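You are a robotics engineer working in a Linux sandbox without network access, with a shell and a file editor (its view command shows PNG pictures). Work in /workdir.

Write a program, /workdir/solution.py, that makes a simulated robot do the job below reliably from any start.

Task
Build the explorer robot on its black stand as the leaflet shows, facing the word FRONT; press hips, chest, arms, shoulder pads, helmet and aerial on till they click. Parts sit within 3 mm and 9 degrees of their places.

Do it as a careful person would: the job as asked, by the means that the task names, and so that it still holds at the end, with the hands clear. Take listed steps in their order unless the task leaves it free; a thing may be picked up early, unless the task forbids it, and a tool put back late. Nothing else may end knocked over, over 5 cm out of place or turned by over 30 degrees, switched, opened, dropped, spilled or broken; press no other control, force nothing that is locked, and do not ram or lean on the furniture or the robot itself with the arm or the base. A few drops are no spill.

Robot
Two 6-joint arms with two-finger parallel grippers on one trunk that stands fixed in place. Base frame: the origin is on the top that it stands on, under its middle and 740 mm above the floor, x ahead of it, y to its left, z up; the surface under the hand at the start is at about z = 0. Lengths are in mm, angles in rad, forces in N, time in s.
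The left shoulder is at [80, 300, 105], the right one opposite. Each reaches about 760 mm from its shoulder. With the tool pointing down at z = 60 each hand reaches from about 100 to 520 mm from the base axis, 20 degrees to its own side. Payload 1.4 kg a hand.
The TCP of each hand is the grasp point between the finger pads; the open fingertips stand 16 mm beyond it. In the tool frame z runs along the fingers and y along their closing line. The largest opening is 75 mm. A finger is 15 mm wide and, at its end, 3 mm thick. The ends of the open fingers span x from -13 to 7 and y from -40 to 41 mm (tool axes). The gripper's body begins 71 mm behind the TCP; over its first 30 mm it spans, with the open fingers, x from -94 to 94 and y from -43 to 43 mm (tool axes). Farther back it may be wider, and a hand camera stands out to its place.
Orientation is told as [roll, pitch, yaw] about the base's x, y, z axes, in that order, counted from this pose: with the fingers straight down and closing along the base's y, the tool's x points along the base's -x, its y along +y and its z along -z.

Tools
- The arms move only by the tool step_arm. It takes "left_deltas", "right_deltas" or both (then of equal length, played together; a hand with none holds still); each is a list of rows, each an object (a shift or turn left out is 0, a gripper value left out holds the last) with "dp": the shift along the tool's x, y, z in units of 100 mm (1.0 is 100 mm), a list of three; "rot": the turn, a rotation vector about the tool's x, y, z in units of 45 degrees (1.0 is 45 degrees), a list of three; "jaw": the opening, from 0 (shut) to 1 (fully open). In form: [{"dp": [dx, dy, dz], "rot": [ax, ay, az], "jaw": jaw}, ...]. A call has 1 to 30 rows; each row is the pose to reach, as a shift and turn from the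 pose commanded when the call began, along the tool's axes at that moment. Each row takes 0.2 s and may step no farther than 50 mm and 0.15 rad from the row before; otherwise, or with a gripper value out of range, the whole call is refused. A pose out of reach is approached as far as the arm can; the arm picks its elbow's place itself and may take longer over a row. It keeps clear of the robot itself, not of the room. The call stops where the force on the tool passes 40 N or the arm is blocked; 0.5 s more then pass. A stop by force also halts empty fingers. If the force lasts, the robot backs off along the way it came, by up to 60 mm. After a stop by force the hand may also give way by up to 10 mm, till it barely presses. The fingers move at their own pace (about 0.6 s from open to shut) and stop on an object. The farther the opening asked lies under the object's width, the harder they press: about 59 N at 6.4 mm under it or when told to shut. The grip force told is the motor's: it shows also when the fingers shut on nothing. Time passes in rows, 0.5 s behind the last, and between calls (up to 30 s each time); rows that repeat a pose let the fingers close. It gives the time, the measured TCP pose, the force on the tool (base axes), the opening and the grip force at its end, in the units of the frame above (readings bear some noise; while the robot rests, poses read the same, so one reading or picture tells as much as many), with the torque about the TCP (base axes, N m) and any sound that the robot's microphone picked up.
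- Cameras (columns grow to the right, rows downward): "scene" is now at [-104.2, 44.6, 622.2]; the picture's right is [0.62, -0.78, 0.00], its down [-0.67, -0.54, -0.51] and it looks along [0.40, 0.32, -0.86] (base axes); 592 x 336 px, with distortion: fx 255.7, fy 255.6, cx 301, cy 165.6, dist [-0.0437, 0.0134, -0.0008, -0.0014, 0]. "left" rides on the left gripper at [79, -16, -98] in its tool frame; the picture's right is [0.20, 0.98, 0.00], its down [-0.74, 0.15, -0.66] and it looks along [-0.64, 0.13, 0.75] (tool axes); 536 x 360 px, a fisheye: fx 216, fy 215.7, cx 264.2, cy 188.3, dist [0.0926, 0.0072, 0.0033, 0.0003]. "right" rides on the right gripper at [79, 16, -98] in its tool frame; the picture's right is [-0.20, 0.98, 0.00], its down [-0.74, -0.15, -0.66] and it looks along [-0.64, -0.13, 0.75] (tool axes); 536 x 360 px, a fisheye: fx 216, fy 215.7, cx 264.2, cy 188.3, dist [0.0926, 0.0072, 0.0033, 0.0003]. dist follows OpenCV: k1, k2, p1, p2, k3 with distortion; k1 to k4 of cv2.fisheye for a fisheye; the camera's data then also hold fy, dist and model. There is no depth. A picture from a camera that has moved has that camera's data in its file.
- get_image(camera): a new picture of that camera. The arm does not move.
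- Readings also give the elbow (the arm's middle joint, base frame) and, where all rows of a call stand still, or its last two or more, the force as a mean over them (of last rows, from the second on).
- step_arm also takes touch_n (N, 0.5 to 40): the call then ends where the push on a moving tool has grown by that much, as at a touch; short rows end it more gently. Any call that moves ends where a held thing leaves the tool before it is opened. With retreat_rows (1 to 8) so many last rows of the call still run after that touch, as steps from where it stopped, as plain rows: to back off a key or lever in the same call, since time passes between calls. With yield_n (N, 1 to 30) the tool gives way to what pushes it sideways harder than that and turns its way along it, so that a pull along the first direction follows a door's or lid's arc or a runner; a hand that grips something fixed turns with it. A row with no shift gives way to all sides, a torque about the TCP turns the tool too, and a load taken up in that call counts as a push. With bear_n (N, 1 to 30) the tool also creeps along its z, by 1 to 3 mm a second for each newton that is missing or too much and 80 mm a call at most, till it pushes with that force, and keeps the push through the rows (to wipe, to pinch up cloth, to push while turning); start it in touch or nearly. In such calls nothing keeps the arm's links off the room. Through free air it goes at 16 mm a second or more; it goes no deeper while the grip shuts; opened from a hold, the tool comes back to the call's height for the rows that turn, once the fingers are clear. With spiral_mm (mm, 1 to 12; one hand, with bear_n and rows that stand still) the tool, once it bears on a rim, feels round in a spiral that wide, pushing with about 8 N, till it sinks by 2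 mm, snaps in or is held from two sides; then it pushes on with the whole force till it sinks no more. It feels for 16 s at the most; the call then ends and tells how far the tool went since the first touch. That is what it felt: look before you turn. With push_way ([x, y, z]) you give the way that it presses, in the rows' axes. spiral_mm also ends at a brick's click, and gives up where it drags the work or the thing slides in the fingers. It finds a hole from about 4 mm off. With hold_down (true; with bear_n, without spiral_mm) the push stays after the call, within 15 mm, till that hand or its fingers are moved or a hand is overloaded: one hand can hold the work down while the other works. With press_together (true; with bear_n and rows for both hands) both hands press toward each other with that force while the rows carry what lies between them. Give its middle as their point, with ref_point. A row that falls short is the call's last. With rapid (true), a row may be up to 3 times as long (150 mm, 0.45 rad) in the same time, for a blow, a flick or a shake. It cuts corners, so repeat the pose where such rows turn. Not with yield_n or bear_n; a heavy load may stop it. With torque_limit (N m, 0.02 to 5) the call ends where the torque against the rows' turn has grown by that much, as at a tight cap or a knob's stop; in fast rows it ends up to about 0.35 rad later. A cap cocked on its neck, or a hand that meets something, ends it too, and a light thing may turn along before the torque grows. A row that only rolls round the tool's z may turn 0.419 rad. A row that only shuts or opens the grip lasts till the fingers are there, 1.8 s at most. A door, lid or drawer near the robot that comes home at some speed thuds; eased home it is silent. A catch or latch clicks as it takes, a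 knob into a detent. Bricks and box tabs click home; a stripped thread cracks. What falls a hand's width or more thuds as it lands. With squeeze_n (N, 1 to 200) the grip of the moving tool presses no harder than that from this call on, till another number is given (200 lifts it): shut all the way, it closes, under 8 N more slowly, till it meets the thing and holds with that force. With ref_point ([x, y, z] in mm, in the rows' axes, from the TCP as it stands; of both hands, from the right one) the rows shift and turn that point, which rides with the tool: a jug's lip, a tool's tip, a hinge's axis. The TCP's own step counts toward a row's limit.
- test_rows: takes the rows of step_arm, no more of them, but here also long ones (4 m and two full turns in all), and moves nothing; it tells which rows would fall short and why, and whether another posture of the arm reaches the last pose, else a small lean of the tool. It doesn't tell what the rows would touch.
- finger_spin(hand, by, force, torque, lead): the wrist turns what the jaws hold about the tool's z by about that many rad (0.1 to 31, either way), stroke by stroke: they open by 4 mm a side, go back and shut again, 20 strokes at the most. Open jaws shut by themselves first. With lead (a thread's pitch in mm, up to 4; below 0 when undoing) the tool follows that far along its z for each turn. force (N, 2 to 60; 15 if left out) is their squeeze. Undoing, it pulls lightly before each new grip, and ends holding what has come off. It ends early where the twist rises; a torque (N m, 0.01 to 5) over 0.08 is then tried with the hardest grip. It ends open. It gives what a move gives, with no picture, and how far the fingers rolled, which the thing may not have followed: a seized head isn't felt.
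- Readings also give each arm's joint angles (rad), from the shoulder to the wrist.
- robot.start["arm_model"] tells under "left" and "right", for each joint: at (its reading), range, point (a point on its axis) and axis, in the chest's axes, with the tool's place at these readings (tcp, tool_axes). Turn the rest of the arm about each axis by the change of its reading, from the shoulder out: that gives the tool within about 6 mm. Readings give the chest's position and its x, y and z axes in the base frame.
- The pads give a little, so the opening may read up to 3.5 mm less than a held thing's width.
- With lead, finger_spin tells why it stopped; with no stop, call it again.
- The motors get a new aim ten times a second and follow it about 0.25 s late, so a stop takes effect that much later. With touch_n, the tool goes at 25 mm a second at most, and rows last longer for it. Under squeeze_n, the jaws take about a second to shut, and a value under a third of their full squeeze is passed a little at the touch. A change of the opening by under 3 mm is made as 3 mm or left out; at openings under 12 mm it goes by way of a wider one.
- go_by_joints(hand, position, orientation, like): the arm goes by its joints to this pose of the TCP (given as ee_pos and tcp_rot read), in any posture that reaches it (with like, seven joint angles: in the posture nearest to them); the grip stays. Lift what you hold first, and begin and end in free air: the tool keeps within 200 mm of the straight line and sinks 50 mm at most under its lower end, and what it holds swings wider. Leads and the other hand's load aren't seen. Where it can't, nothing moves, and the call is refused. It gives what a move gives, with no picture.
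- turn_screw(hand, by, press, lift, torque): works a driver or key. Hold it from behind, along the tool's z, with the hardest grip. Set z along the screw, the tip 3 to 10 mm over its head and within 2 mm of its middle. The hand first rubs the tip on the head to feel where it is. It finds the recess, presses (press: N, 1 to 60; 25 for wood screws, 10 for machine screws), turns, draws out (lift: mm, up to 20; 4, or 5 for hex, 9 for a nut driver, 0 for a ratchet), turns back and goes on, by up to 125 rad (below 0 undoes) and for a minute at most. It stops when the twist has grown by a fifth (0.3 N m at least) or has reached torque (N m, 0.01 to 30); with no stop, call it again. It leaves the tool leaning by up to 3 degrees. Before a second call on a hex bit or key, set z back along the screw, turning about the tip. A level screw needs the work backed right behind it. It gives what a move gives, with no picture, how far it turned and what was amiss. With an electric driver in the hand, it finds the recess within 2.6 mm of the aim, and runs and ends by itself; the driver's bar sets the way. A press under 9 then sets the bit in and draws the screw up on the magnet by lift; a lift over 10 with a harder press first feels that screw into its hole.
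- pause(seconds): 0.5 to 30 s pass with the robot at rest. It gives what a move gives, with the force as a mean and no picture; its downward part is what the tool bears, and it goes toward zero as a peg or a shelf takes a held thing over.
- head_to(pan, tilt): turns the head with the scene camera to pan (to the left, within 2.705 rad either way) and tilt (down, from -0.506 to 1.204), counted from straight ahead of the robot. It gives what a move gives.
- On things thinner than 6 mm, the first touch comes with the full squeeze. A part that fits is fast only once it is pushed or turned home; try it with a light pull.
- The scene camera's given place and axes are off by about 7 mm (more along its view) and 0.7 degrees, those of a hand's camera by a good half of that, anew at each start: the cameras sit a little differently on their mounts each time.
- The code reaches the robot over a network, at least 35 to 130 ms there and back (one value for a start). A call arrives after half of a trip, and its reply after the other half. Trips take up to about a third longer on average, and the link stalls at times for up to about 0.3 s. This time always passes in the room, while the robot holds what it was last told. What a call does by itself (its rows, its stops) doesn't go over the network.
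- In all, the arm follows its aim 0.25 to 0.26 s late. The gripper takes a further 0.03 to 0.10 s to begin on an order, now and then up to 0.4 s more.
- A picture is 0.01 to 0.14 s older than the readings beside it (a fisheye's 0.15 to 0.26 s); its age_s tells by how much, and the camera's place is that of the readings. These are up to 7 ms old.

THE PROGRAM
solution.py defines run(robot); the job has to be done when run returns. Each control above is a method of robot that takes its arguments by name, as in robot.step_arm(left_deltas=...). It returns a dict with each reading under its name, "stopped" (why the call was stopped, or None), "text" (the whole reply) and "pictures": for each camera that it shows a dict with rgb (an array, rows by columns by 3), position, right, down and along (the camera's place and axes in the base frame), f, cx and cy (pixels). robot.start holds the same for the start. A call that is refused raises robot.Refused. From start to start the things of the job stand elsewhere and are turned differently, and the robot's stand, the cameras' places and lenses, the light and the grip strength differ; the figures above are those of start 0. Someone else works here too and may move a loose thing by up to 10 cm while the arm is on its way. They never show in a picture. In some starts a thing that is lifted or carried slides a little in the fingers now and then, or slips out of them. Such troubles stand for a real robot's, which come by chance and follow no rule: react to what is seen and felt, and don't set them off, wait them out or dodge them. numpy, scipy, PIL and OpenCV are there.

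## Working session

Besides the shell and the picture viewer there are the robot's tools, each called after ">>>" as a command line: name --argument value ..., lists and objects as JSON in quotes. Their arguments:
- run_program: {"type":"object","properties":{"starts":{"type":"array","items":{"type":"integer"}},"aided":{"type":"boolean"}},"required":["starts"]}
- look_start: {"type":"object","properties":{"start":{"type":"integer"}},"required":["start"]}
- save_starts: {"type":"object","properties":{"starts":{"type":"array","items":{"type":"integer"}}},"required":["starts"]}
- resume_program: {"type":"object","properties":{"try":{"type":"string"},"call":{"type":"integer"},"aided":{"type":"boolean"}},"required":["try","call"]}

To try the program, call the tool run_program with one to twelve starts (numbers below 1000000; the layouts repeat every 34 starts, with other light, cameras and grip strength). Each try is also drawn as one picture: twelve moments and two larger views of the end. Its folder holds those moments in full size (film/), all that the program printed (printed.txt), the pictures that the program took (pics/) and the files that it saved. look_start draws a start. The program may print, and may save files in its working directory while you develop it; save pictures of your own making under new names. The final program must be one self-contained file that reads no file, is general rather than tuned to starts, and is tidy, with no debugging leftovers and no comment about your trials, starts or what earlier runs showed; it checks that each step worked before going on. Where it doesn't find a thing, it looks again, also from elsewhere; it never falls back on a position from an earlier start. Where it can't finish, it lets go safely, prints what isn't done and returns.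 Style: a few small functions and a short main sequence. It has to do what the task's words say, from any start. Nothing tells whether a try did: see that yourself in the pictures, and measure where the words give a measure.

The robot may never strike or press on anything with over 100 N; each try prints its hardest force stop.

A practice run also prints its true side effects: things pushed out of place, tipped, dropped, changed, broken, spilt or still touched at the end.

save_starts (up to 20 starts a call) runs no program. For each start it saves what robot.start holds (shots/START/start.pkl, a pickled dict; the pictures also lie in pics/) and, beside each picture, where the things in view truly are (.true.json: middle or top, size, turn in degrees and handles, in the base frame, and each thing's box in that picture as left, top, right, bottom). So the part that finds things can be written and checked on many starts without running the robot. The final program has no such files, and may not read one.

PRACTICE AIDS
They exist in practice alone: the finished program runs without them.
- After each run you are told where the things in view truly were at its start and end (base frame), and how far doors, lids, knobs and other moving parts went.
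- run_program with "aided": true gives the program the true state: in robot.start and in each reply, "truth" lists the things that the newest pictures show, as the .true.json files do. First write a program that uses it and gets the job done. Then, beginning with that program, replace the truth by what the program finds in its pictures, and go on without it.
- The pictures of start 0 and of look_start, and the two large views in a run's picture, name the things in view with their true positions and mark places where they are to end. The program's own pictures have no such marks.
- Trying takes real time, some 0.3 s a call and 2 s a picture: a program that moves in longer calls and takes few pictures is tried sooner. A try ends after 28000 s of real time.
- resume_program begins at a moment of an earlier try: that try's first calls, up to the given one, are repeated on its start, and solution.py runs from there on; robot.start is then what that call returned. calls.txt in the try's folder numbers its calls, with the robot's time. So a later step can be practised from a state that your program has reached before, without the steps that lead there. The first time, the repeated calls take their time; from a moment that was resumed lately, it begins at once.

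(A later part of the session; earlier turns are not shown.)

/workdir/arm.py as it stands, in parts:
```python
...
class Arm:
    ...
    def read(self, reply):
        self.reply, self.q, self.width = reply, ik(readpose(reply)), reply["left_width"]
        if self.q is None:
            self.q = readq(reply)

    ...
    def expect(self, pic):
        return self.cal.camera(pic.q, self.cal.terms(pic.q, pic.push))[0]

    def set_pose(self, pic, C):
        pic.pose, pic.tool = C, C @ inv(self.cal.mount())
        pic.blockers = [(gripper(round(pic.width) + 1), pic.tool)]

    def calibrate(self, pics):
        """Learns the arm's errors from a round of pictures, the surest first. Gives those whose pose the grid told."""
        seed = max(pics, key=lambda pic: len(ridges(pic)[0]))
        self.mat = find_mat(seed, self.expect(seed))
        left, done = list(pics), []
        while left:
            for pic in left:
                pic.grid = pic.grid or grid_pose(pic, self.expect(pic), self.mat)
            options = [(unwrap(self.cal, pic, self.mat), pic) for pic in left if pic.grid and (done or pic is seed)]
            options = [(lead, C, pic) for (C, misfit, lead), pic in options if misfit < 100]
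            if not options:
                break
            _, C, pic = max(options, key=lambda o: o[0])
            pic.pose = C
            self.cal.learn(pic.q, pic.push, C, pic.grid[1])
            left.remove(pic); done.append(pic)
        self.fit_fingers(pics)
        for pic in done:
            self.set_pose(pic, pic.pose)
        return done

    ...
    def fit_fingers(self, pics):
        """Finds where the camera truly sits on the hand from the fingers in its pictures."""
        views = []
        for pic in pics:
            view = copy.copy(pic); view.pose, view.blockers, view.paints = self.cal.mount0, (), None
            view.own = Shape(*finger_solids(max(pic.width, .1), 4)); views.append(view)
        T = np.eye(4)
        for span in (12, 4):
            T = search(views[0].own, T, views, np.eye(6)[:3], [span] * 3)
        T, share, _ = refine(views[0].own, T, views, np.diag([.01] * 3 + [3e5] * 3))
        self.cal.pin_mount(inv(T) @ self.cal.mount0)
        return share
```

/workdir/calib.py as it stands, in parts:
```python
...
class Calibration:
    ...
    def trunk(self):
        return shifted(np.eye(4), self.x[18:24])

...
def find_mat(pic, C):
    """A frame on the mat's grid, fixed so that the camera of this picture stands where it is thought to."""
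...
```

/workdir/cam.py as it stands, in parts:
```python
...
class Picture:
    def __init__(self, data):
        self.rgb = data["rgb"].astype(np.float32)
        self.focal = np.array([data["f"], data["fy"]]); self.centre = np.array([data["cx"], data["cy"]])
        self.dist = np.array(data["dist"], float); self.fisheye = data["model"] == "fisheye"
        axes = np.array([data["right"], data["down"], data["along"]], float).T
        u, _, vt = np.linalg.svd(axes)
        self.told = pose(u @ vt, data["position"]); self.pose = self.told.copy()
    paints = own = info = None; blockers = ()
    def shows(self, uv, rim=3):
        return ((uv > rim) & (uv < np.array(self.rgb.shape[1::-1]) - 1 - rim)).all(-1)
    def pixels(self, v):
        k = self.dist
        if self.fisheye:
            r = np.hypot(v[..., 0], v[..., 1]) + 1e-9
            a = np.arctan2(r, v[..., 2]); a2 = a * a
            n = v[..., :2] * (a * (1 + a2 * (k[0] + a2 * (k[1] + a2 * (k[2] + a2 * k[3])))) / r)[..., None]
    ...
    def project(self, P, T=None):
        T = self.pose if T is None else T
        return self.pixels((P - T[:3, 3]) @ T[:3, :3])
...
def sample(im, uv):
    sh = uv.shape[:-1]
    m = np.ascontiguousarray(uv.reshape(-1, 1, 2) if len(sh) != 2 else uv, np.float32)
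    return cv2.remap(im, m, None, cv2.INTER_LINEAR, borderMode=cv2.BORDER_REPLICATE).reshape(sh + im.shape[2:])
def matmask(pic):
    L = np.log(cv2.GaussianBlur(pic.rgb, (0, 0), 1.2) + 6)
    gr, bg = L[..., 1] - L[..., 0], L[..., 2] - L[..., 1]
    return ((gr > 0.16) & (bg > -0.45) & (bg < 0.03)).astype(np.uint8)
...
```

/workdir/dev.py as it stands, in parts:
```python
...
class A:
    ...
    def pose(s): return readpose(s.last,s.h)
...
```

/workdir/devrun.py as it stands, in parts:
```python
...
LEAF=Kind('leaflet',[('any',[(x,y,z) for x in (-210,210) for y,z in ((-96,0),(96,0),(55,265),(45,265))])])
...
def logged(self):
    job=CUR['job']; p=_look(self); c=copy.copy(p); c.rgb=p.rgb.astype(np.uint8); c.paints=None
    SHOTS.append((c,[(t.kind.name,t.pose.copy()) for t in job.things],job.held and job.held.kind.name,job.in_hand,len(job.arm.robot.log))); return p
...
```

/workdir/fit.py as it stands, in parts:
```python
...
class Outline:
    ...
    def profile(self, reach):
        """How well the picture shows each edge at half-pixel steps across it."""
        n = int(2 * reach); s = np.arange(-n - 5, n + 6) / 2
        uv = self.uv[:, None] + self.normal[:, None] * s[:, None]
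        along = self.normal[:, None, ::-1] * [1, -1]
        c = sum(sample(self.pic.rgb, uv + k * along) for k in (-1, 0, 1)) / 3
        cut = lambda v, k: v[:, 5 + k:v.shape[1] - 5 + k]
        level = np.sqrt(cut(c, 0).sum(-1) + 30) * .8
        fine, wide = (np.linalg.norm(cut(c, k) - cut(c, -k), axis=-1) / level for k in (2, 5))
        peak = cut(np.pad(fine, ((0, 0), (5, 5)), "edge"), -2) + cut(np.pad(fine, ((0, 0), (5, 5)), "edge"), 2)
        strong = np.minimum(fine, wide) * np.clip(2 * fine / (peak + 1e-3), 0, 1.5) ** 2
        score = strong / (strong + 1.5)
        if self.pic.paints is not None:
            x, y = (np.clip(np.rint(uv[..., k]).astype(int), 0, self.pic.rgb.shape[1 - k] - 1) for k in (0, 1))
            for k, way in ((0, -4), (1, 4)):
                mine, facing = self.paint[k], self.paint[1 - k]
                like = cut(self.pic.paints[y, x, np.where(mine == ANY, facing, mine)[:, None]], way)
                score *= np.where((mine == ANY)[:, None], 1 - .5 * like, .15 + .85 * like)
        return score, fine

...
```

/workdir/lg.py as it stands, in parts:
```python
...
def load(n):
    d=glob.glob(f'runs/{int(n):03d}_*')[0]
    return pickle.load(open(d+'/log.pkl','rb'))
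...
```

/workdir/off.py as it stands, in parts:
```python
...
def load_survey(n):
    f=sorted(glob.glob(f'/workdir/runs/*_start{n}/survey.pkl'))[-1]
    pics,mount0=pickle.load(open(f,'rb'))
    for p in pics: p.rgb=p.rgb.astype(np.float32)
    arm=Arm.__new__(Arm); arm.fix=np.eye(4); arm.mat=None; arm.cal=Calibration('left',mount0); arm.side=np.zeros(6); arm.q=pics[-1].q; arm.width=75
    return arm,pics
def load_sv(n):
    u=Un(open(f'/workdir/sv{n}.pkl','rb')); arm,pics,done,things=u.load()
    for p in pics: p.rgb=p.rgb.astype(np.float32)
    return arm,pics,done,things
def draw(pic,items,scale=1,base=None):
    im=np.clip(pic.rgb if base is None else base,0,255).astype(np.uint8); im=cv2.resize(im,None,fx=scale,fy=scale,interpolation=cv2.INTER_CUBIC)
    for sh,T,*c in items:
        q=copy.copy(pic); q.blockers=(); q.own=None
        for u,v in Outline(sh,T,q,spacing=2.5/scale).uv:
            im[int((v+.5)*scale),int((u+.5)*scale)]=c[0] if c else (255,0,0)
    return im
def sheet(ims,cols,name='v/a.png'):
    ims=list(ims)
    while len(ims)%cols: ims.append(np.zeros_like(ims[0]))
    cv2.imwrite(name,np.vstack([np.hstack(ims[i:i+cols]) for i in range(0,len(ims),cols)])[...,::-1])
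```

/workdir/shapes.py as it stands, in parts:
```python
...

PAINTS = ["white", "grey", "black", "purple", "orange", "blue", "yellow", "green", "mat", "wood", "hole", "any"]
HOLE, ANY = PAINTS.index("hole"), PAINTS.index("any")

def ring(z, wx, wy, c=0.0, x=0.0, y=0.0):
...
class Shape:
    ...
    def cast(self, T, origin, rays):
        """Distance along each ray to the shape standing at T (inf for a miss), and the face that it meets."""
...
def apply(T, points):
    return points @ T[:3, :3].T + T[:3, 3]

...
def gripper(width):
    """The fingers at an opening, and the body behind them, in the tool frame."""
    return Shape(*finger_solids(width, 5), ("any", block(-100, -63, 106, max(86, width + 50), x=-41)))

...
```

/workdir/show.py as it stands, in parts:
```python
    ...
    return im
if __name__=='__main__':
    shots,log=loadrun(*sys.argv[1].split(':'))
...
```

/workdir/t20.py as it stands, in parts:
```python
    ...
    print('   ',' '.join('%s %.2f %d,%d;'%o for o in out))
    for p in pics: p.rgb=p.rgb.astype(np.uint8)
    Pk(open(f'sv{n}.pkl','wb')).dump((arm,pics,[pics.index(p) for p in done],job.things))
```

View /workdir/v/a.png

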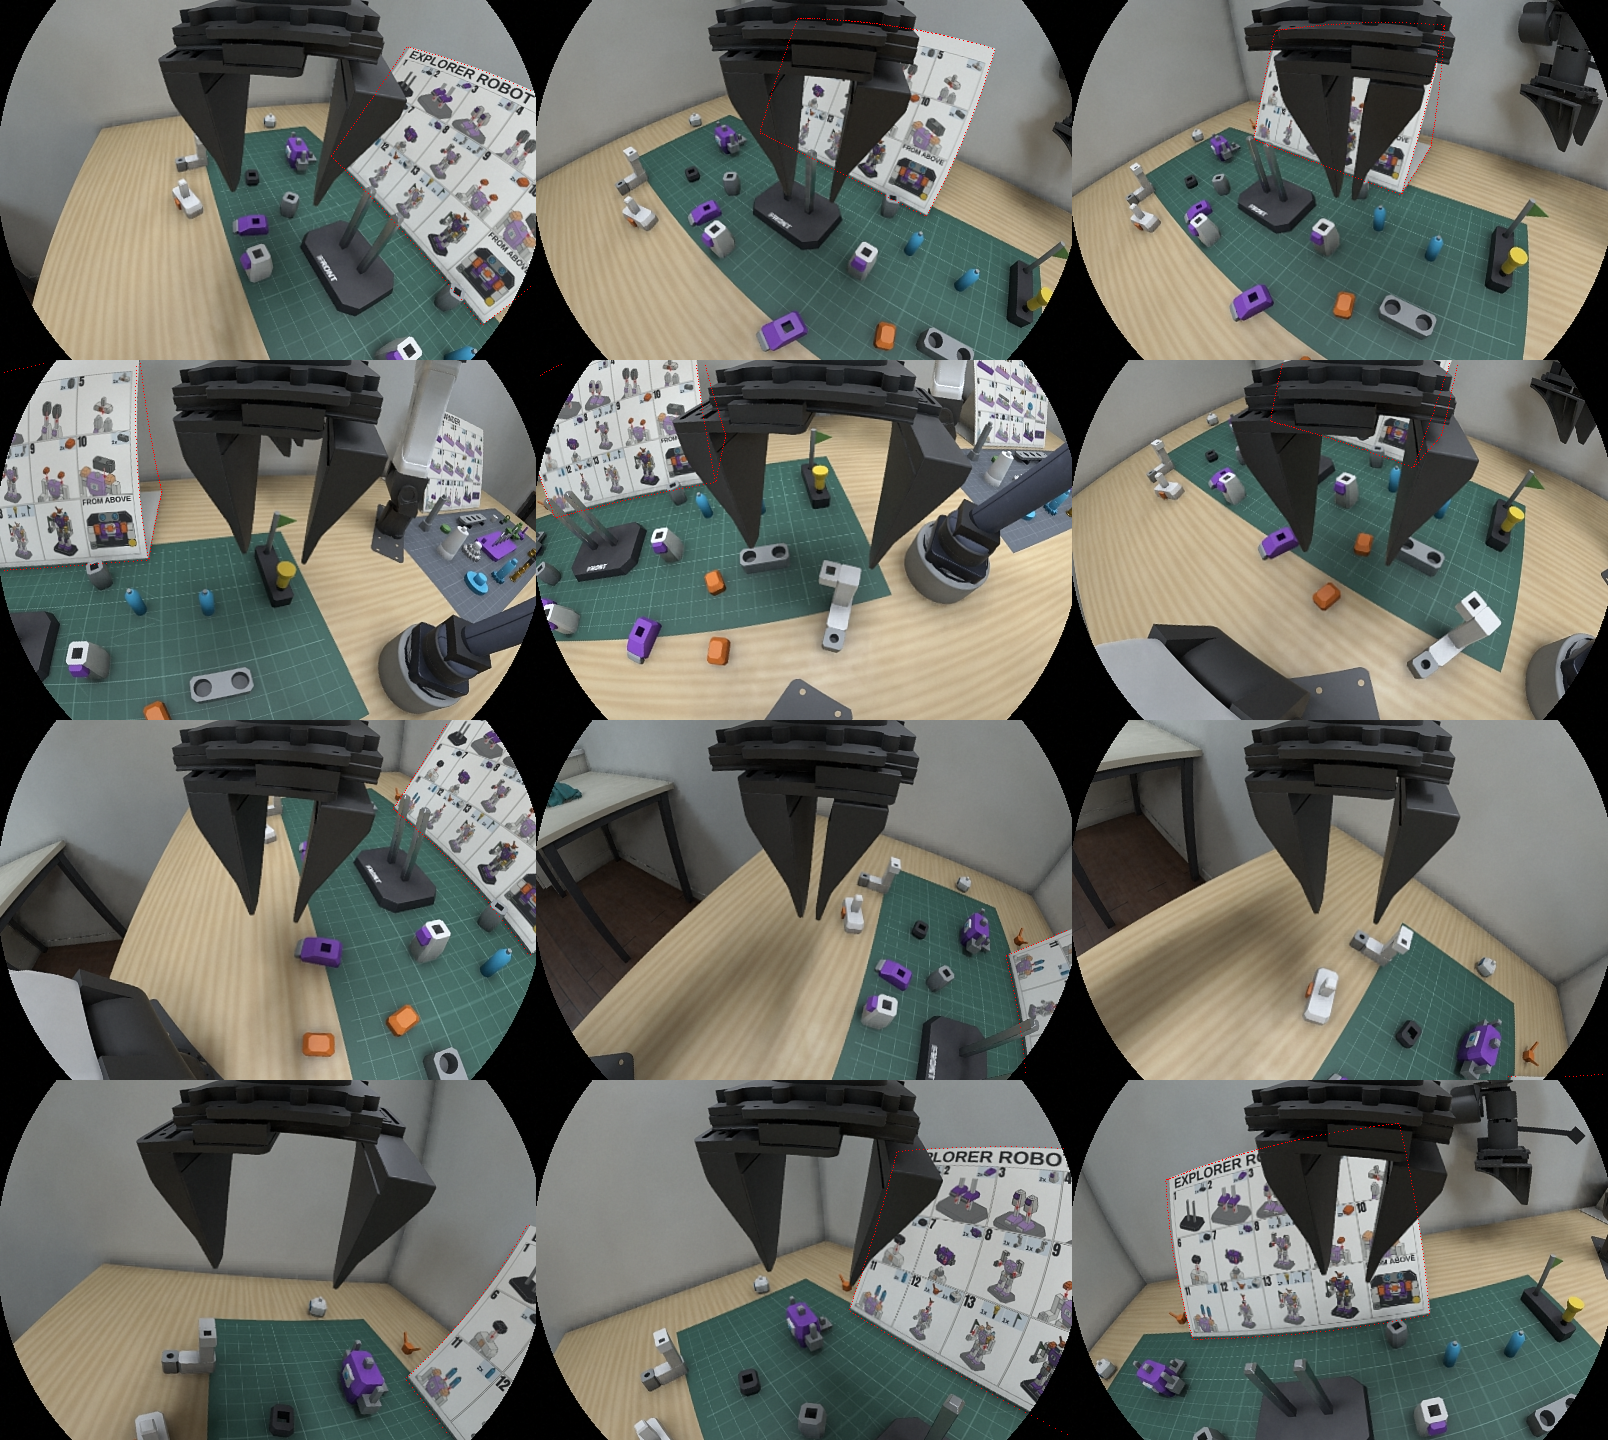

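```bash
cd /workdir && cat > t21.py <<'EOF'
from off import *
ims=[]
for n in range(8):
    arm,pics,done,things=load_sv(n)
    ims+=[draw(pics[k],[(t.shape,t.pose) for t in things if t.kind is LEAF])[::-1,::-1] for k in ((2,) if n<7 else (2,10))]
sheet(ims,3)
import glob
ims=[cv2.resize(cv2.imread(glob.glob(f'shots/{n}/pics/*scene.png')[0])[...,::-1],(400,227),interpolation=cv2.INTER_AREA) for n in range(20) if n!=8]
sheet(ims,4,'v/b.png')
EOF
python t21.py 0
```

```text
(no output)
```

View /workdir/v/a.png

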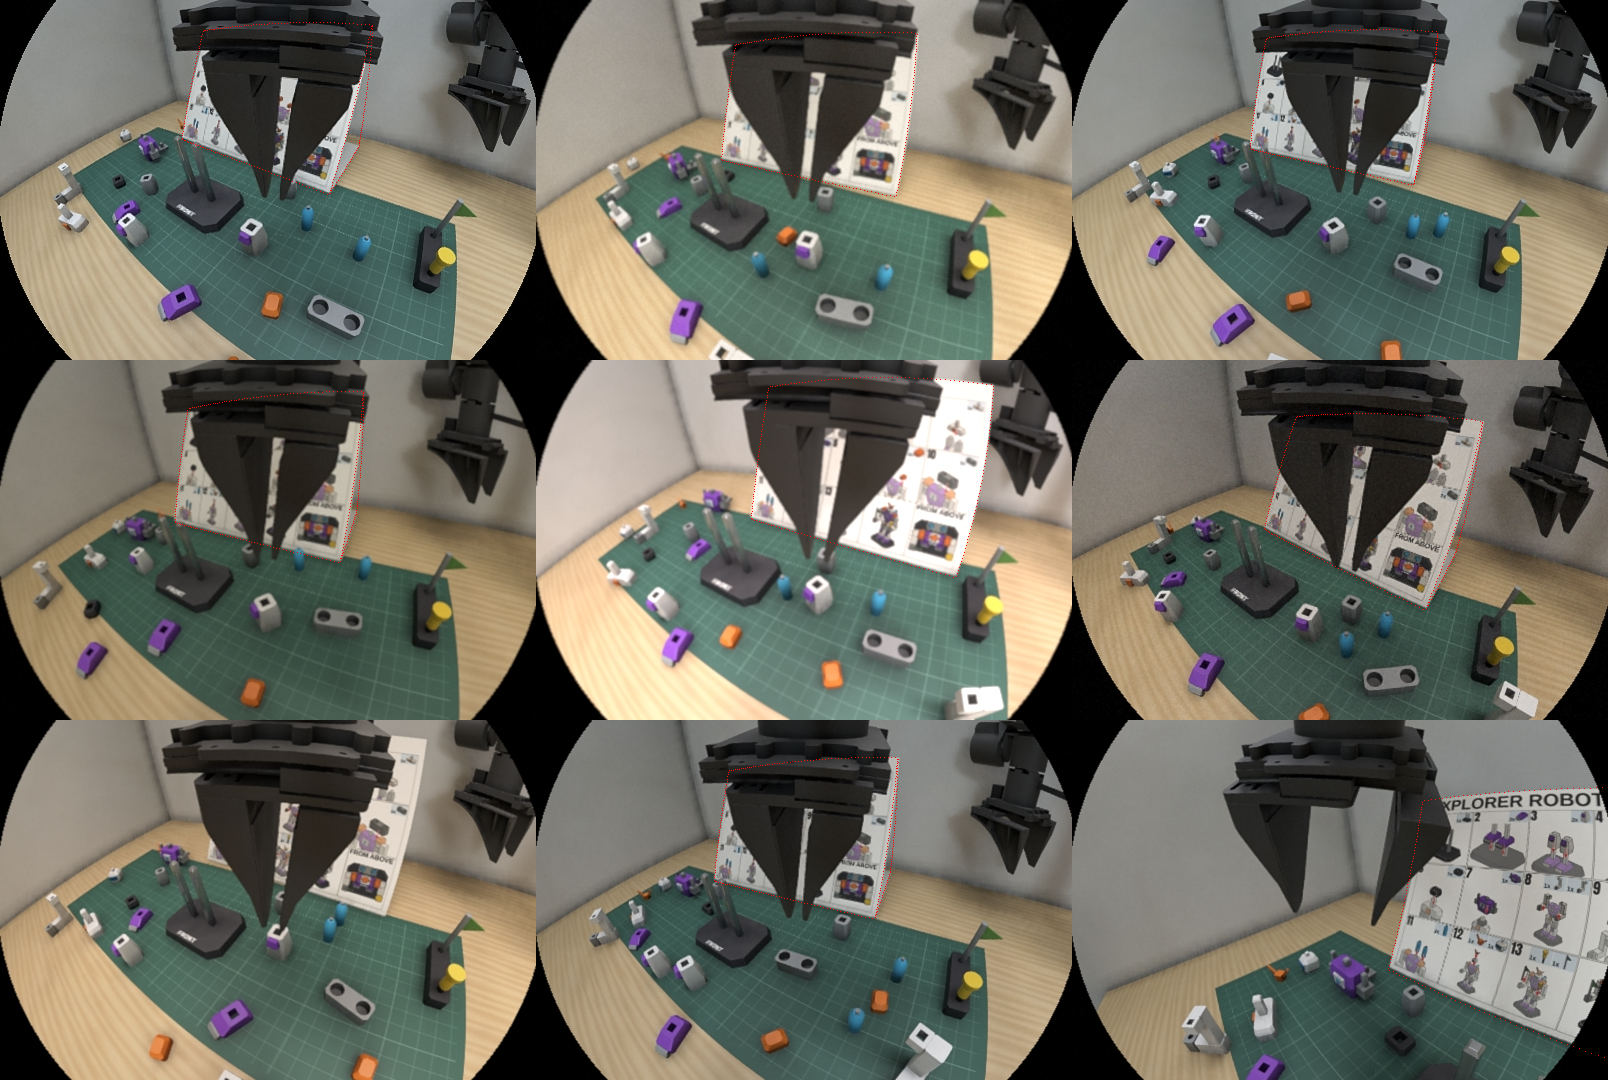

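View /workdir/v/b.png

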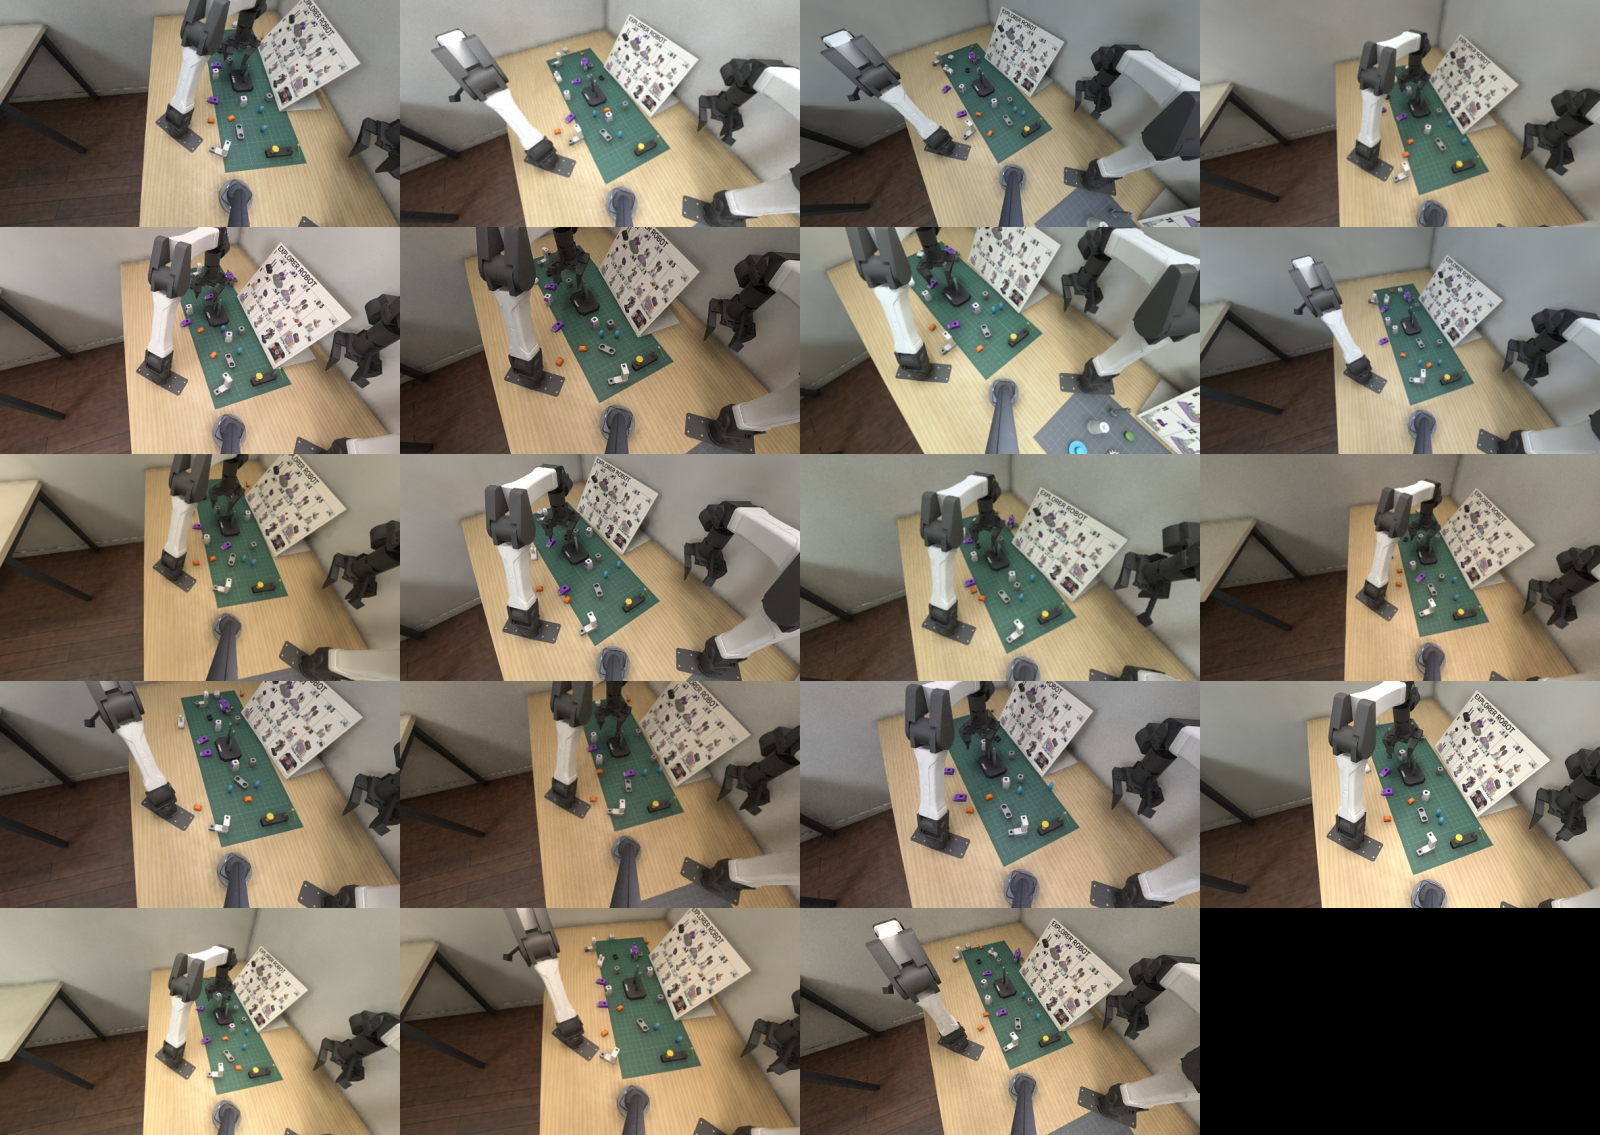

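```bash
cd /workdir && cat > t22.py <<'EOF'
from off import *
def labels(pic,things,arm):
    H,W=pic.rgb.shape[:2]
    uv=np.stack(np.meshgrid(np.arange(W),np.arange(H)),-1).reshape(-1,2).astype(float)
    rays=pic.rays(uv)@pic.pose[:3,:3].T; eye=pic.pose[:3,3]
    reach=np.where(rays[:,2]<-1e-3,-eye[2]/np.minimum(rays[:,2],-1e-3),np.inf)
    P=eye+rays*np.minimum(reach,5000)[:,None]
    st=next(t for t in things if t.kind is STAND)
    loc=apply(inv(st.pose),P)
    lab=np.full(len(uv),-1)
    inmat=(np.abs(loc[:,0])<330)&(np.abs(loc[:,1])<75)
    wood=(np.abs(loc[:,0])<250)&(loc[:,1]<-170)&(loc[:,1]>-230)
    lab[inmat]=PAINTS.index('mat'); lab[wood]=PAINTS.index('wood')
    kind=np.full(len(uv),-1); up=np.zeros(len(uv))
    for i,(sh,T) in enumerate([(t.shape,t.pose) for t in things]+list(pic.blockers)+[(BODY,arm.cal.trunk())]):
        d,f=sh.cast(T,eye,rays); m=d<reach
        lab[m]=sh.paint[f[m]]; reach[m]=d[m]; kind[m]=i; up[m]=sh.planes[f[m],2]
    lab[np.linalg.norm((uv-pic.centre),axis=1)>255]=-1
    return lab.reshape(H,W),kind.reshape(H,W),up.reshape(H,W)
if __name__=='__main__':
  data=[]
  for n in range(8):
    arm,pics,done,things=load_sv(n)
    refs=[]
    for k in done:
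        p=pics[k]; lab,kind,up=labels(p,things,arm)
        ref=np.median(p.rgb[matmask(p)>0],0); refs.append(ref)
        l8=(lab+1).astype(np.uint8); core=(cv2.erode(l8,np.ones((3,3),np.uint8))==cv2.dilate(l8,np.ones((3,3),np.uint8)))&(lab>=0)&(lab!=ANY)
        y,x=np.nonzero(core); keep=np.where(lab[y,x]>=8,np.random.rand(len(y))<np.where(lab[y,x]==HOLE,1,.05),True); y,x=y[keep],x[keep]
        data.append((n,k,ref,cv2.GaussianBlur(p.rgb,(0,0),.6)[y,x],lab[y,x],[things[i].kind.name if 0<=i<len(things) else '' for i in kind[y,x]],up[y,x],np.c_[x,y]))
    print(n,np.round(np.array(refs)[:,1]),np.median(refs,0),np.std(np.log(refs)-np.log(refs)[:,1:2],0))
  pickle.dump(data,open('colours.pkl','wb'))
EOF
python t22.py
```

```text
0 [ 92.  99.  99.  96. 103.  98. 104.  89.  84.  77.  97.  96.] [65.  96.5 91. ] [0.02 0.   0.  ]
1 [114. 104. 113.  99. 117.  97. 110. 117. 106. 118. 109. 117.] [ 80.  111.5  97.5] [0.02 0.   0.  ]
2 [94. 85. 93. 80. 95. 81. 87. 83. 91. 94. 87. 86.] [57.5 87.  81. ] [0.02 0.   0.01]
3 [83. 84. 83. 72. 79. 69. 74. 77. 88. 78. 86. 78.] [56.  78.5 66.5] [0.02 0.   0.01]
4 [122. 112. 128. 112. 114. 103. 109. 128. 122. 117. 123. 125.] [ 88.  119.5 108.5] [0.02 0.   0.01]
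5 [75. 73. 90. 82. 74. 68. 85. 75. 73. 72. 76. 73.] [52.5 74.5 65.5] [0.02 0.   0.01]
6 [105. 104. 118. 112. 117. 106. 105. 112.  95.  84. 107.  99.] [ 77.  105.5  91.5] [0.02 0.   0.01]
7 [84. 81. 86. 81. 83. 69. 86. 94. 87. 89. 89. 86.] [58.5 86.  78.5] [0.02 0.   0.01]
```

```bash
cd /workdir && cat > t23.py <<'EOF'
from off import *
data=pickle.load(open('colours.pkl','rb'))
ref={n:np.median([d[2] for d in data if d[0]==n],0) for n in range(8)}
def feat(c,r):
    L=np.log(c/r*[.7,1,.9]+.08); return np.c_[L[:,0]-L[:,1],L[:,2]-L[:,1],L.mean(1)]
F=np.vstack([feat(d[3],ref[d[0]]) for d in data]); lab=np.concatenate([d[4] for d in data]); kn=np.concatenate([d[5] for d in data]); N=np.concatenate([[d[0]]*len(d[4]) for d in data]); up=np.concatenate([d[6] for d in data])
for i,name in enumerate(PAINTS[:-1]):
    for k in sorted(set(kn[lab==i])):
        m=(lab==i)&(kn==k)
        if m.sum()>30: print('%-7s %-12s %6d'%(name,k,m.sum()),*[np.percentile(F[m,j],[3,50,97]) for j in range(3)])
for name in ('white','grey','wood','black'):
    i=PAINTS.index(name); print(name,*[np.median(F[(lab==i)&(N==n)],0) for n in range(8)])
cols=np.array([(255,255,255),(140,140,140),(255,0,0),(180,60,255),(255,140,0),(0,160,255),(255,255,0),(0,255,0),(0,140,110),(200,170,110),(255,100,150)])
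im=np.zeros((600,1200,3),np.uint8); o=np.random.permutation(len(F))[:150000]
for a,b,x0,s in ((0,1,300,220),(0,2,900,160)):
    x=np.clip(F[o,a]*220+x0,x0-299,x0+299).astype(int); y=np.clip(300-F[o,b]*s,0,599).astype(int); im[y,x]=cols[lab[o]]
cv2.imwrite('v/a.png',im[...,::-1])
EOF
python t23.py
```

```text
white   chest          2722 [-0.54 -0.07  0.02] [-0.01  0.05  0.18] [-0.14  0.27  0.66]
white   helmet         9064 [-0.07  0.    0.04] [-0.08 -0.02  0.01] [-0.21  0.61  0.85]
white   hips          39376 [-0.05  0.01  0.06] [-0.07 -0.02  0.01] [0.04 0.6  0.92]
white   left arm      40427 [-0.05  0.01  0.09] [-0.13 -0.02  0.02] [0.   0.67 1.02]
white   right arm     33452 [-0.04  0.03  0.08] [-0.11 -0.05  0.  ] [-0.11  0.3   0.89]
white   shin          49720 [-0.07 -0.01  0.04] [-0.07 -0.03  0.03] [-0.18  0.34  0.97]
grey    backpack      33319 [-0.12 -0.02  0.02] [-0.05 -0.    0.02] [-0.53  0.4   0.65]
grey    boot           4588 [-0.06  0.    0.07] [-0.07  0.01  0.11] [-0.22  0.42  0.63]
grey    chest         15352 [-0.08 -0.02  0.09] [-0.05  0.01  0.21] [-0.42 -0.08  0.38]
grey    flag           5310 [-0.09 -0.01  0.05] [-0.14 -0.06 -0.  ] [-0.66 -0.08  0.18]
grey    left arm       6809 [-0.07 -0.    0.09] [-0.15 -0.    0.02] [-0.42  0.43  0.67]
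grey    right arm      6488 [-0.09  0.02  0.08] [-0.14 -0.04  0.01] [-0.49 -0.14  0.49]
grey    stand         52155 [-0.24 -0.06  0.03] [-0.12 -0.05  0.06] [-0.84 -0.25  0.41]
grey    tank            344 [-0.25 -0.09 -0.03] [-0.01  0.03  0.1 ] [0.02 0.42 0.65]
grey    thigh         35199 [-0.14 -0.06  0.  ] [-0.05 -0.01  0.01] [-0.64 -0.1   0.56]
black   lantern         397 [-0.07  0.04  0.13] [-0.53 -0.07  0.09] [-2.05 -1.34 -0.85]
black   rack          40328 [-0.23 -0.01  0.04] [-0.09  0.02  0.05] [-1.39 -0.55 -0.26]
black   stand        193541 [-0.13  0.01  0.04] [-0.01  0.03  0.06] [-0.99 -0.29  0.29]
black   waist         10036 [-0.24 -0.03  0.05] [-0.08  0.02  0.06] [-1.24 -0.61 -0.16]
purple  boot          42576 [0.32 0.46 0.55] [0.54 0.72 0.85] [-0.58  0.24  0.5 ]
purple  chest         28968 [0.22 0.48 0.55] [0.54 0.79 0.89] [-0.89  0.02  0.32]
purple  shin           8798 [0.28 0.45 0.55] [0.51 0.73 0.86] [-0.27  0.07  0.43]
orange  aerial         2383 [0.36 0.54 0.67] [-0.95 -0.65 -0.41] [-1.03 -0.33  0.23]
orange  hips           1081 [0.31 0.5  0.65] [-0.81 -0.49 -0.24] [-0.59 -0.18  0.32]
orange  shoulder pad  25720 [0.37 0.54 0.64] [-0.83 -0.6  -0.41] [-0.65  0.13  0.46]
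blue    helmet          405 [-1.12 -0.71 -0.24] [0.13 0.29 0.39] [-1.07 -0.69 -0.23]
blue    tank          18329 [-0.83 -0.71 -0.54] [0.11 0.19 0.24] [-0.86 -0.07  0.38]
yellow  lantern       10172 [0.02 0.15 0.19] [-1.21 -0.94 -0.71] [-0.42  0.26  0.63]
green   flag           2201 [-0.32 -0.28 -0.13] [-0.65 -0.6  -0.48] [-0.33 -0.18 -0.01]
mat                   62172 [-0.37 -0.32 -0.24] [-0.11 -0.09 -0.07] [-0.36 -0.05  0.15]
wood                  25214 [0.06 0.13 0.16] [-0.26 -0.22 -0.18] [0.3  0.59 0.76]
hole    backpack       8268 [-0.06 -0.01  0.02] [-0.02  0.01  0.04] [-1.   -0.55  0.1 ]
hole    boot           1838 [-0.06  0.58  0.95] [-0.09  0.92  1.42] [-1.48 -0.93  0.02]
hole    left arm       1844 [-0.13  0.01  0.13] [-0.18 -0.03  0.03] [-1.12 -0.36  0.44]
hole    right arm       225 [-0.06  0.01  0.06] [-0.07 -0.02  0.03] [-1.29 -0.55  0.15]
hole    shin           2499 [-0.02  0.01  0.05] [-0.05 -0.02  0.02] [-0.77 -0.41  0.11]
hole    thigh          1337 [-0.08 -0.02  0.02] [-0.05  0.    0.05] [-1.6  -0.82 -0.28]
hole    waist          1139 [-0.2  -0.05  0.06] [-0.12  0.02  0.13] [-2.12 -1.7  -0.44]
white [ 0.01 -0.05  0.39] [-0.   -0.02  0.49] [ 0.04 -0.03  0.52] [ 0.01 -0.01  0.53] [-0.02 -0.03  0.43] [ 0.01 -0.02  0.45] [ 0.   -0.02  0.41] [ 0.02 -0.02  0.45]
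grey [-0.04 -0.02 -0.16] [-0.04 -0.01 -0.04] [-0.03 -0.01 -0.07] [-0.04 -0.01 -0.09] [-0.04 -0.02 -0.07] [-0.04 -0.   -0.11] [-0.04 -0.02 -0.16] [-0.04 -0.01 -0.12]
wood [ 0.12 -0.22  0.58] [ 0.11 -0.22  0.57] [ 0.15 -0.22  0.63] [ 0.13 -0.23  0.61] [ 0.11 -0.22  0.57] [ 0.14 -0.23  0.67] [ 0.11 -0.21  0.57] [ 0.14 -0.22  0.59]
black [ 0.    0.03 -0.35] [-0.    0.02 -0.34] [ 0.03  0.03 -0.3 ] [ 0.01  0.03 -0.32] [ 0.01  0.02 -0.34] [ 0.01  0.03 -0.32] [ 0.01  0.03 -0.32] [ 0.02  0.03 -0.34]
```

View /workdir/v/a.png

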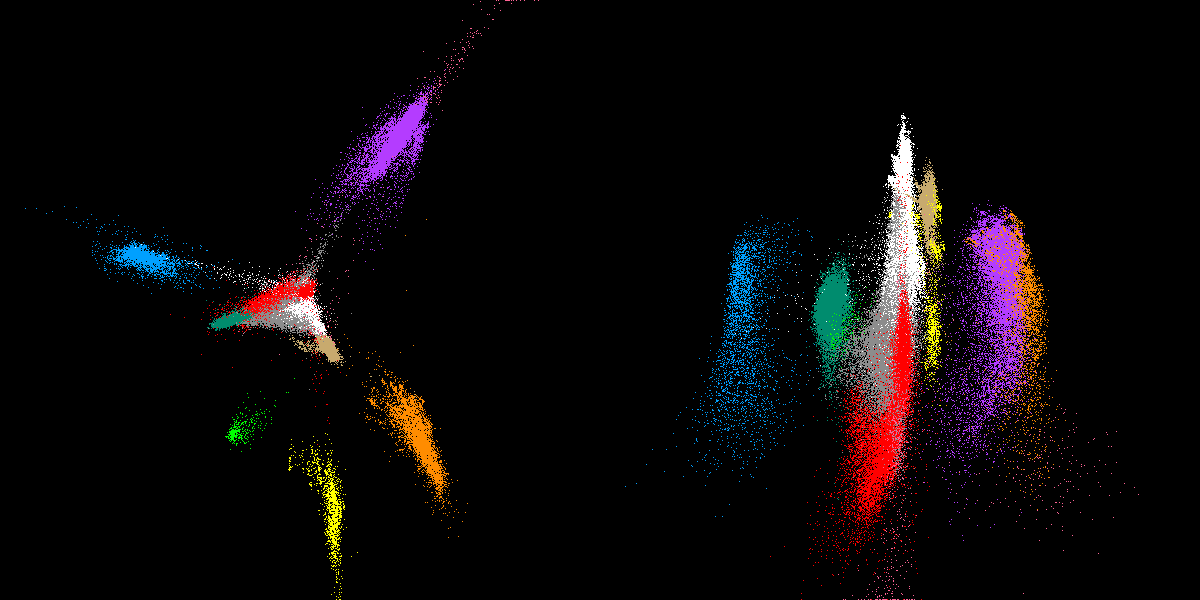

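```bash
cd /workdir && python - <<'EOF'
import re
s=open('shapes.py').read()
s=s.replace('''PAINTS = ["white", "grey", "black", "purple", "orange", "blue", "yellow", "green", "mat", "wood", "hole", "any"]
HOLE, ANY = PAINTS.index("hole"), PAINTS.index("any")
''','''# Each paint's tint on an upright face (log red/green, log blue/green, log brightness, all against the mat's colour)
# and how far hue and brightness stray from that.
TINTS = {"white": (0, -.03, .3, .07, .4), "grey": (-.04, -.02, -.15, .07, .35), "black": (-.03, .02, -.85, .08, .35),
         "purple": (.44, .7, -.2, .2, .6), "orange": (.52, -.58, -.25, .17, .6), "blue": (-.68, .19, -.3, .16, .6),
         "yellow": (.14, -.92, 0, .18, .6), "green": (-.27, -.56, -.25, .13, .6), "mat": (-.32, -.09, -.7, .07, .5),
         "wood": (.13, -.22, -.05, .055, .6), "hole": (0, 0, -1.3, .3, .6), "any": (0, 0, 0, 9, 9)}
PAINTS, PALETTE = list(TINTS), np.float32(list(TINTS.values()))
MAT, WOOD, HOLE, ANY = (PAINTS.index(name) for name in ("mat", "wood", "hole", "any"))

def likeness(tints, paint, rise=None):
    """From 0 to 1, how like a paint the tints are; rise is the upward part of the face's normal, if that is known."""
    p = PALETTE[paint]
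    shade = tints[..., 2] - p[..., 2] - .55 * (.5 if rise is None else rise)
    d = ((tints[..., 0] - p[..., 0]) ** 2 + (tints[..., 1] - p[..., 1]) ** 2) / p[..., 3] ** 2
    return (1 + (d + (shade / p[..., 4]) ** 2 * (.3 if rise is None else 1)) / 6) ** -2

def tint(pic, mat_colour):
    logs = np.log(cv2.GaussianBlur(pic.rgb, (0, 0), .7) / mat_colour * [.7, 1, .9] + .08)
    pic.tints = np.dstack([logs[..., 0] - logs[..., 1], logs[..., 2] - logs[..., 1], logs.mean(-1)]).astype(np.float32)
''')
open('shapes.py','w').write(s)
s=open('fit.py').read()
old=s[s.index("        if self.pic.paints is not None:"):s.index("        return score, fine")]
s=s.replace(old,'''        if self.pic.tints is not None:
            tints = sample(self.pic.tints, uv)
            for k, way in ((0, -4), (1, 4)):
                mine, facing = self.paint[k, :, None], self.paint[1 - k, :, None]
                like = likeness(cut(tints, way), np.where(mine == ANY, facing, mine))
                score *= np.where(mine == ANY, 1 - .5 * like * (facing != ANY), np.minimum(.15 + 1.4 * like, 1))
''')
open('fit.py','w').write(s)
s=open('cam.py').read()
s=s.replace("paints = own = info = None","tints = own = info = None")
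open('cam.py','w').write(s)
s=open('arm.py').read()
s=s.replace("view.paints = self","view.tints = self")
s=s.replace('''        pic.blockers = [(gripper(round(pic.width) + 1), pic.tool)]
''','''        pic.blockers = [(gripper(round(pic.width) + 1), pic.tool)]
        tint(pic, self.mat_colour)
''')
s=s.replace('''        self.mat = find_mat(seed, self.expect(seed))
''','''        self.mat = find_mat(seed, self.expect(seed))
        self.mat_colour = np.median(np.vstack([pic.rgb[matmask(pic) > 0] for pic in pics]), 0)
''')
open('arm.py','w').write(s)
s=open('devrun.py').read()
s=s.replace("c.paints=None","c.tints=None")
open('devrun.py','w').write(s)
s=open('t20.py').read()
s=s.replace("p.rgb=p.rgb.astype(np.uint8)","p.rgb=p.rgb.astype(np.uint8); p.tints=None")
open('t20.py','w').write(s)
s=open('off.py').read()
s=s.replace('''    for p in pics: p.rgb=p.rgb.astype(np.float32)
    return arm,pics,done,things''','''    for p in pics: p.rgb=p.rgb.astype(np.float32); tint(p,arm.mat_colour)
    return arm,pics,done,things''')
open('off.py','w').write(s)
EOF
grep -n paints *.py | head; python t20.py 0 1 2 3 4 5 6 7 | cut -c1-330
cat > t24.py <<'EOF'
from off import *
arm,pics,done,things=load_sv(int(sys.argv[1]))
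xs,ys=np.meshgrid(np.arange(-50,900,1.5),np.arange(800,-300,-1.5))
out=[]
occ=np.ones(xs.shape); col=np.zeros(xs.shape+(3,)); best=np.full(xs.shape,1e9)
for p in pics:
    H,W=p.rgb.shape[:2]
    uv=np.stack(np.meshgrid(np.arange(W),np.arange(H)),-1).reshape(-1,2).astype(float)
    rays=p.rays(uv)@p.pose[:3,:3].T
    hid=(p.blockers[0][0].cast(p.tool,p.pose[:3,3],rays)[0]<np.inf).reshape(H,W).astype(np.uint8)
    hid=cv2.dilate(hid,np.ones((9,9),np.uint8))|(np.linalg.norm(uv-p.centre,axis=1)>262).reshape(H,W)
    fg=1-np.maximum(likeness(p.tints,MAT,1),likeness(p.tints,WOOD,1))
    out.append(np.dstack([np.where(hid,.3,fg),fg,fg])[::-1,::-1]*255)
    P=np.dstack([xs,ys,np.full(xs.shape,7.)]); u=p.project(P); ok=p.shows(u)&(sample(hid.astype(np.float32),u)<.1)
    occ=np.where(ok,np.minimum(occ,sample(fg.astype(np.float32),u)),occ)
    P[...,2]=0; u=p.project(P); d=np.linalg.norm(P-p.pose[:3,3],axis=-1); ok=p.shows(u)&(sample(hid.astype(np.float32),u)<.1)&(d<best)
    col[ok]=sample(p.rgb,u)[ok]; best[ok]=d[ok]
sheet([o.astype(np.uint8) for o in out[1:11:2]+out[8:9]],3)
sheet([col.astype(np.uint8),np.dstack([occ*255]*3).astype(np.uint8)],2,'v/b.png')
EOF
python t24.py 4
```

```text
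fit.py:4:    """Points on the edges of a shape that a picture can show, each with the paints expected on its two sides."""
0 12 [11, 2, 5, 1, 6, 0, 4, 7, 10, 9, 3, 8] t 3.0 rms [0.32 0.64 0.89 1.88 2.75 2.41] trunk [ 0.02 15.45 -1.76 -0.01 -1.13 -2.67] mount [ 0.94  0.95 -0.72]
    boot 0.35 1,0; shin 0.46 1,0; thig 0.40 1,-1; boot 0.48 0,0; shin 0.47 0,0; thig 0.37 1,-1; wais 0.44 1,0; tank 0.46 1,0; tank 0.38 0,0; back 0.53 0,0; flag 0.44 2,0; lant 0.45 0,0; rack 0.36 0,0; hips 0.38 1,0; ches 0.31 1,-1; righ 0.32 1,-1; left 0.31 0,1; shou 0.46 0,0; helm 0.28 2,-1; aeri 0.38 1,-2; stan 0.30 0,0; shou 
1 12 [2, 5, 1, 10, 0, 9, 4, 3, 11, 6, 7, 8] t 2.5 rms [0.24 1.   0.83 1.89 2.25 2.04] trunk [-4.97  0.26 -0.46 -0.23 -1.23  0.17] mount [-1.99 -1.57  2.4 ]
    boot 0.26 1,0; shin 0.32 0,0; thig 0.32 1,-1; boot 0.32 0,0; shin 0.39 0,0; thig 0.35 0,-1; wais 0.26 1,-1; tank 0.33 1,0; tank 0.31 -1,-1; back 0.42 0,-1; flag 0.34 2,-1; lant 0.29 0,0; rack 0.31 0,-1; hips 0.28 0,-1; ches 0.22 1,-1; righ 0.26 0,-1; left 0.24 0,0; shou 0.37 0,-1; shou 0.34 0,0; helm 0.19 1,-1; aeri 0.24 2,0
2 12 [1, 5, 2, 10, 0, 9, 4, 11, 6, 3, 7, 8] t 2.7 rms [0.38 0.49 1.04 1.36 2.95 2.3 ] trunk [ 2.83  4.87 -0.17  0.03 -0.89 -1.41] mount [ 9.03  0.64 -5.04]
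    boot 0.32 0,0; shin 0.46 0,0; thig 0.41 1,0; boot 0.44 1,0; shin 0.48 0,0; thig 0.47 1,-1; wais 0.42 1,-1; tank 0.41 1,-1; tank 0.42 1,-1; back 0.49 0,-1; flag 0.45 3,0; lant 0.45 1,0; rack 0.36 1,-1; hips 0.39 0,0; ches 0.31 1,0; righ 0.32 0,-1; left 0.28 0,0; shou 0.48 1,0; aeri 0.30 1,0; helm 0.32 2,0; stan 0.29 0,0; shou
3 12 [1, 5, 2, 10, 0, 9, 4, 11, 6, 3, 7, 8] t 3.0 rms [0.44 0.63 1.15 1.94 3.58 2.67] trunk [  7.63 -12.59  -0.13  -0.16  -1.26   1.53] mount [ 1.48 -1.64 -1.33]
    boot 0.28 1,0; shin 0.35 0,0; thig 0.33 1,-1; boot 0.35 1,0; shin 0.41 0,0; thig 0.32 1,0; wais 0.27 0,0; tank 0.37 1,-1; tank 0.31 -1,-1; back 0.35 0,-1; flag 0.35 2,-1; lant 0.31 0,0; rack 0.30 0,-1; hips 0.32 1,0; ches 0.23 1,-1; righ 0.24 1,-1; left 0.20 0,0; shou 0.38 0,0; helm 0.25 1,0; aeri 0.21 1,-1; stan 0.22 0,0; s
4 12 [1, 5, 2, 10, 0, 9, 4, 3, 11, 6, 7, 8] t 2.9 rms [0.46 0.75 0.95 2.13 3.02 1.95] trunk [  1.99 -17.91   0.47  -0.16  -0.51   1.19] mount [-2.67  7.78  0.98]
    boot 0.27 1,0; shin 0.32 0,0; thig 0.31 1,-1; boot 0.31 0,0; shin 0.37 1,0; thig 0.33 1,-1; wais 0.31 0,0; tank 0.28 1,0; tank 0.32 0,-1; back 0.35 1,-1; flag 0.34 3,-2; lant 0.33 1,-1; rack 0.30 1,-1; hips 0.31 0,0; ches 0.23 0,1; righ 0.29 1,0; left 0.27 1,1; shou 0.36 1,0; shou 0.35 1,-1; helm 0.20 1,1; aeri 0.22 1,1; sta
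5 12 [1, 10, 5, 2, 0, 9, 4, 6, 7, 11, 3, 8] t 2.3 rms [0.61 1.43 1.25 4.14 4.3  3.42] trunk [-35.42  16.13   0.09  -0.09   0.02  -2.71] mount [-5.21  4.57 -0.68]
    boot 0.33 1,-1; shin 0.45 1,0; thig 0.43 1,0; boot 0.36 1,0; shin 0.42 0,0; thig 0.43 0,0; wais 0.37 1,0; tank 0.40 0,0; tank 0.35 0,0; back 0.50 0,1; flag 0.41 2,0; lant 0.29 0,1; rack 0.31 0,0; hips 0.39 2,0; ches 0.25 2,-1; righ 0.33 2,-1; left 0.29 0,1; helm 0.27 3,-1; aeri 0.16 4,1; stan 0.29 0,0; shou 0.45 0,0;
6 12 [11, 2, 5, 1, 6, 4, 0, 7, 10, 9, 3, 8] t 2.6 rms [0.34 0.58 0.83 1.95 2.33 1.6 ] trunk [ 3.75  5.42 -1.98  0.22 -0.85 -0.65] mount [-5.85  1.77 -0.17]
    boot 0.30 0,-1; shin 0.39 0,0; thig 0.36 1,-1; boot 0.42 1,0; shin 0.43 0,0; thig 0.40 0,-1; wais 0.39 1,-1; tank 0.38 0,-1; tank 0.34 0,0; back 0.51 -1,0; flag 0.40 2,0; lant 0.38 -1,0; rack 0.35 0,0; hips 0.35 1,-1; ches 0.29 1,-1; righ 0.29 1,-1; left 0.26 0,1; shou 0.42 1,0; helm 0.25 3,-1; aeri 0.28 1,-2; stan 0.29 0,0;
7 12 [1, 5, 2, 10, 0, 9, 4, 6, 3, 11, 7, 8] t 2.3 rms [0.39 0.72 1.05 2.34 3.2  2.65] trunk [-4.2  12.32 -0.12 -0.16 -0.93 -2.1 ] mount [ 4.36 -5.42 -9.49]
    boot 0.33 0,0; shin 0.38 0,0; thig 0.39 0,-1; boot 0.39 0,0; shin 0.44 0,0; thig 0.38 0,-1; wais 0.36 0,-1; tank 0.38 0,0; tank 0.35 0,-1; back 0.50 0,0; flag 0.42 2,0; lant 0.41 0,1; rack 0.36 0,0; hips 0.33 1,0; ches 0.28 1,-1; righ 0.32 0,0; left 0.26 1,0; shou 0.34 0,-1; helm 0.29 2,-1; stan 0.26 0,0; aeri 0.30 2,-1; sho
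```

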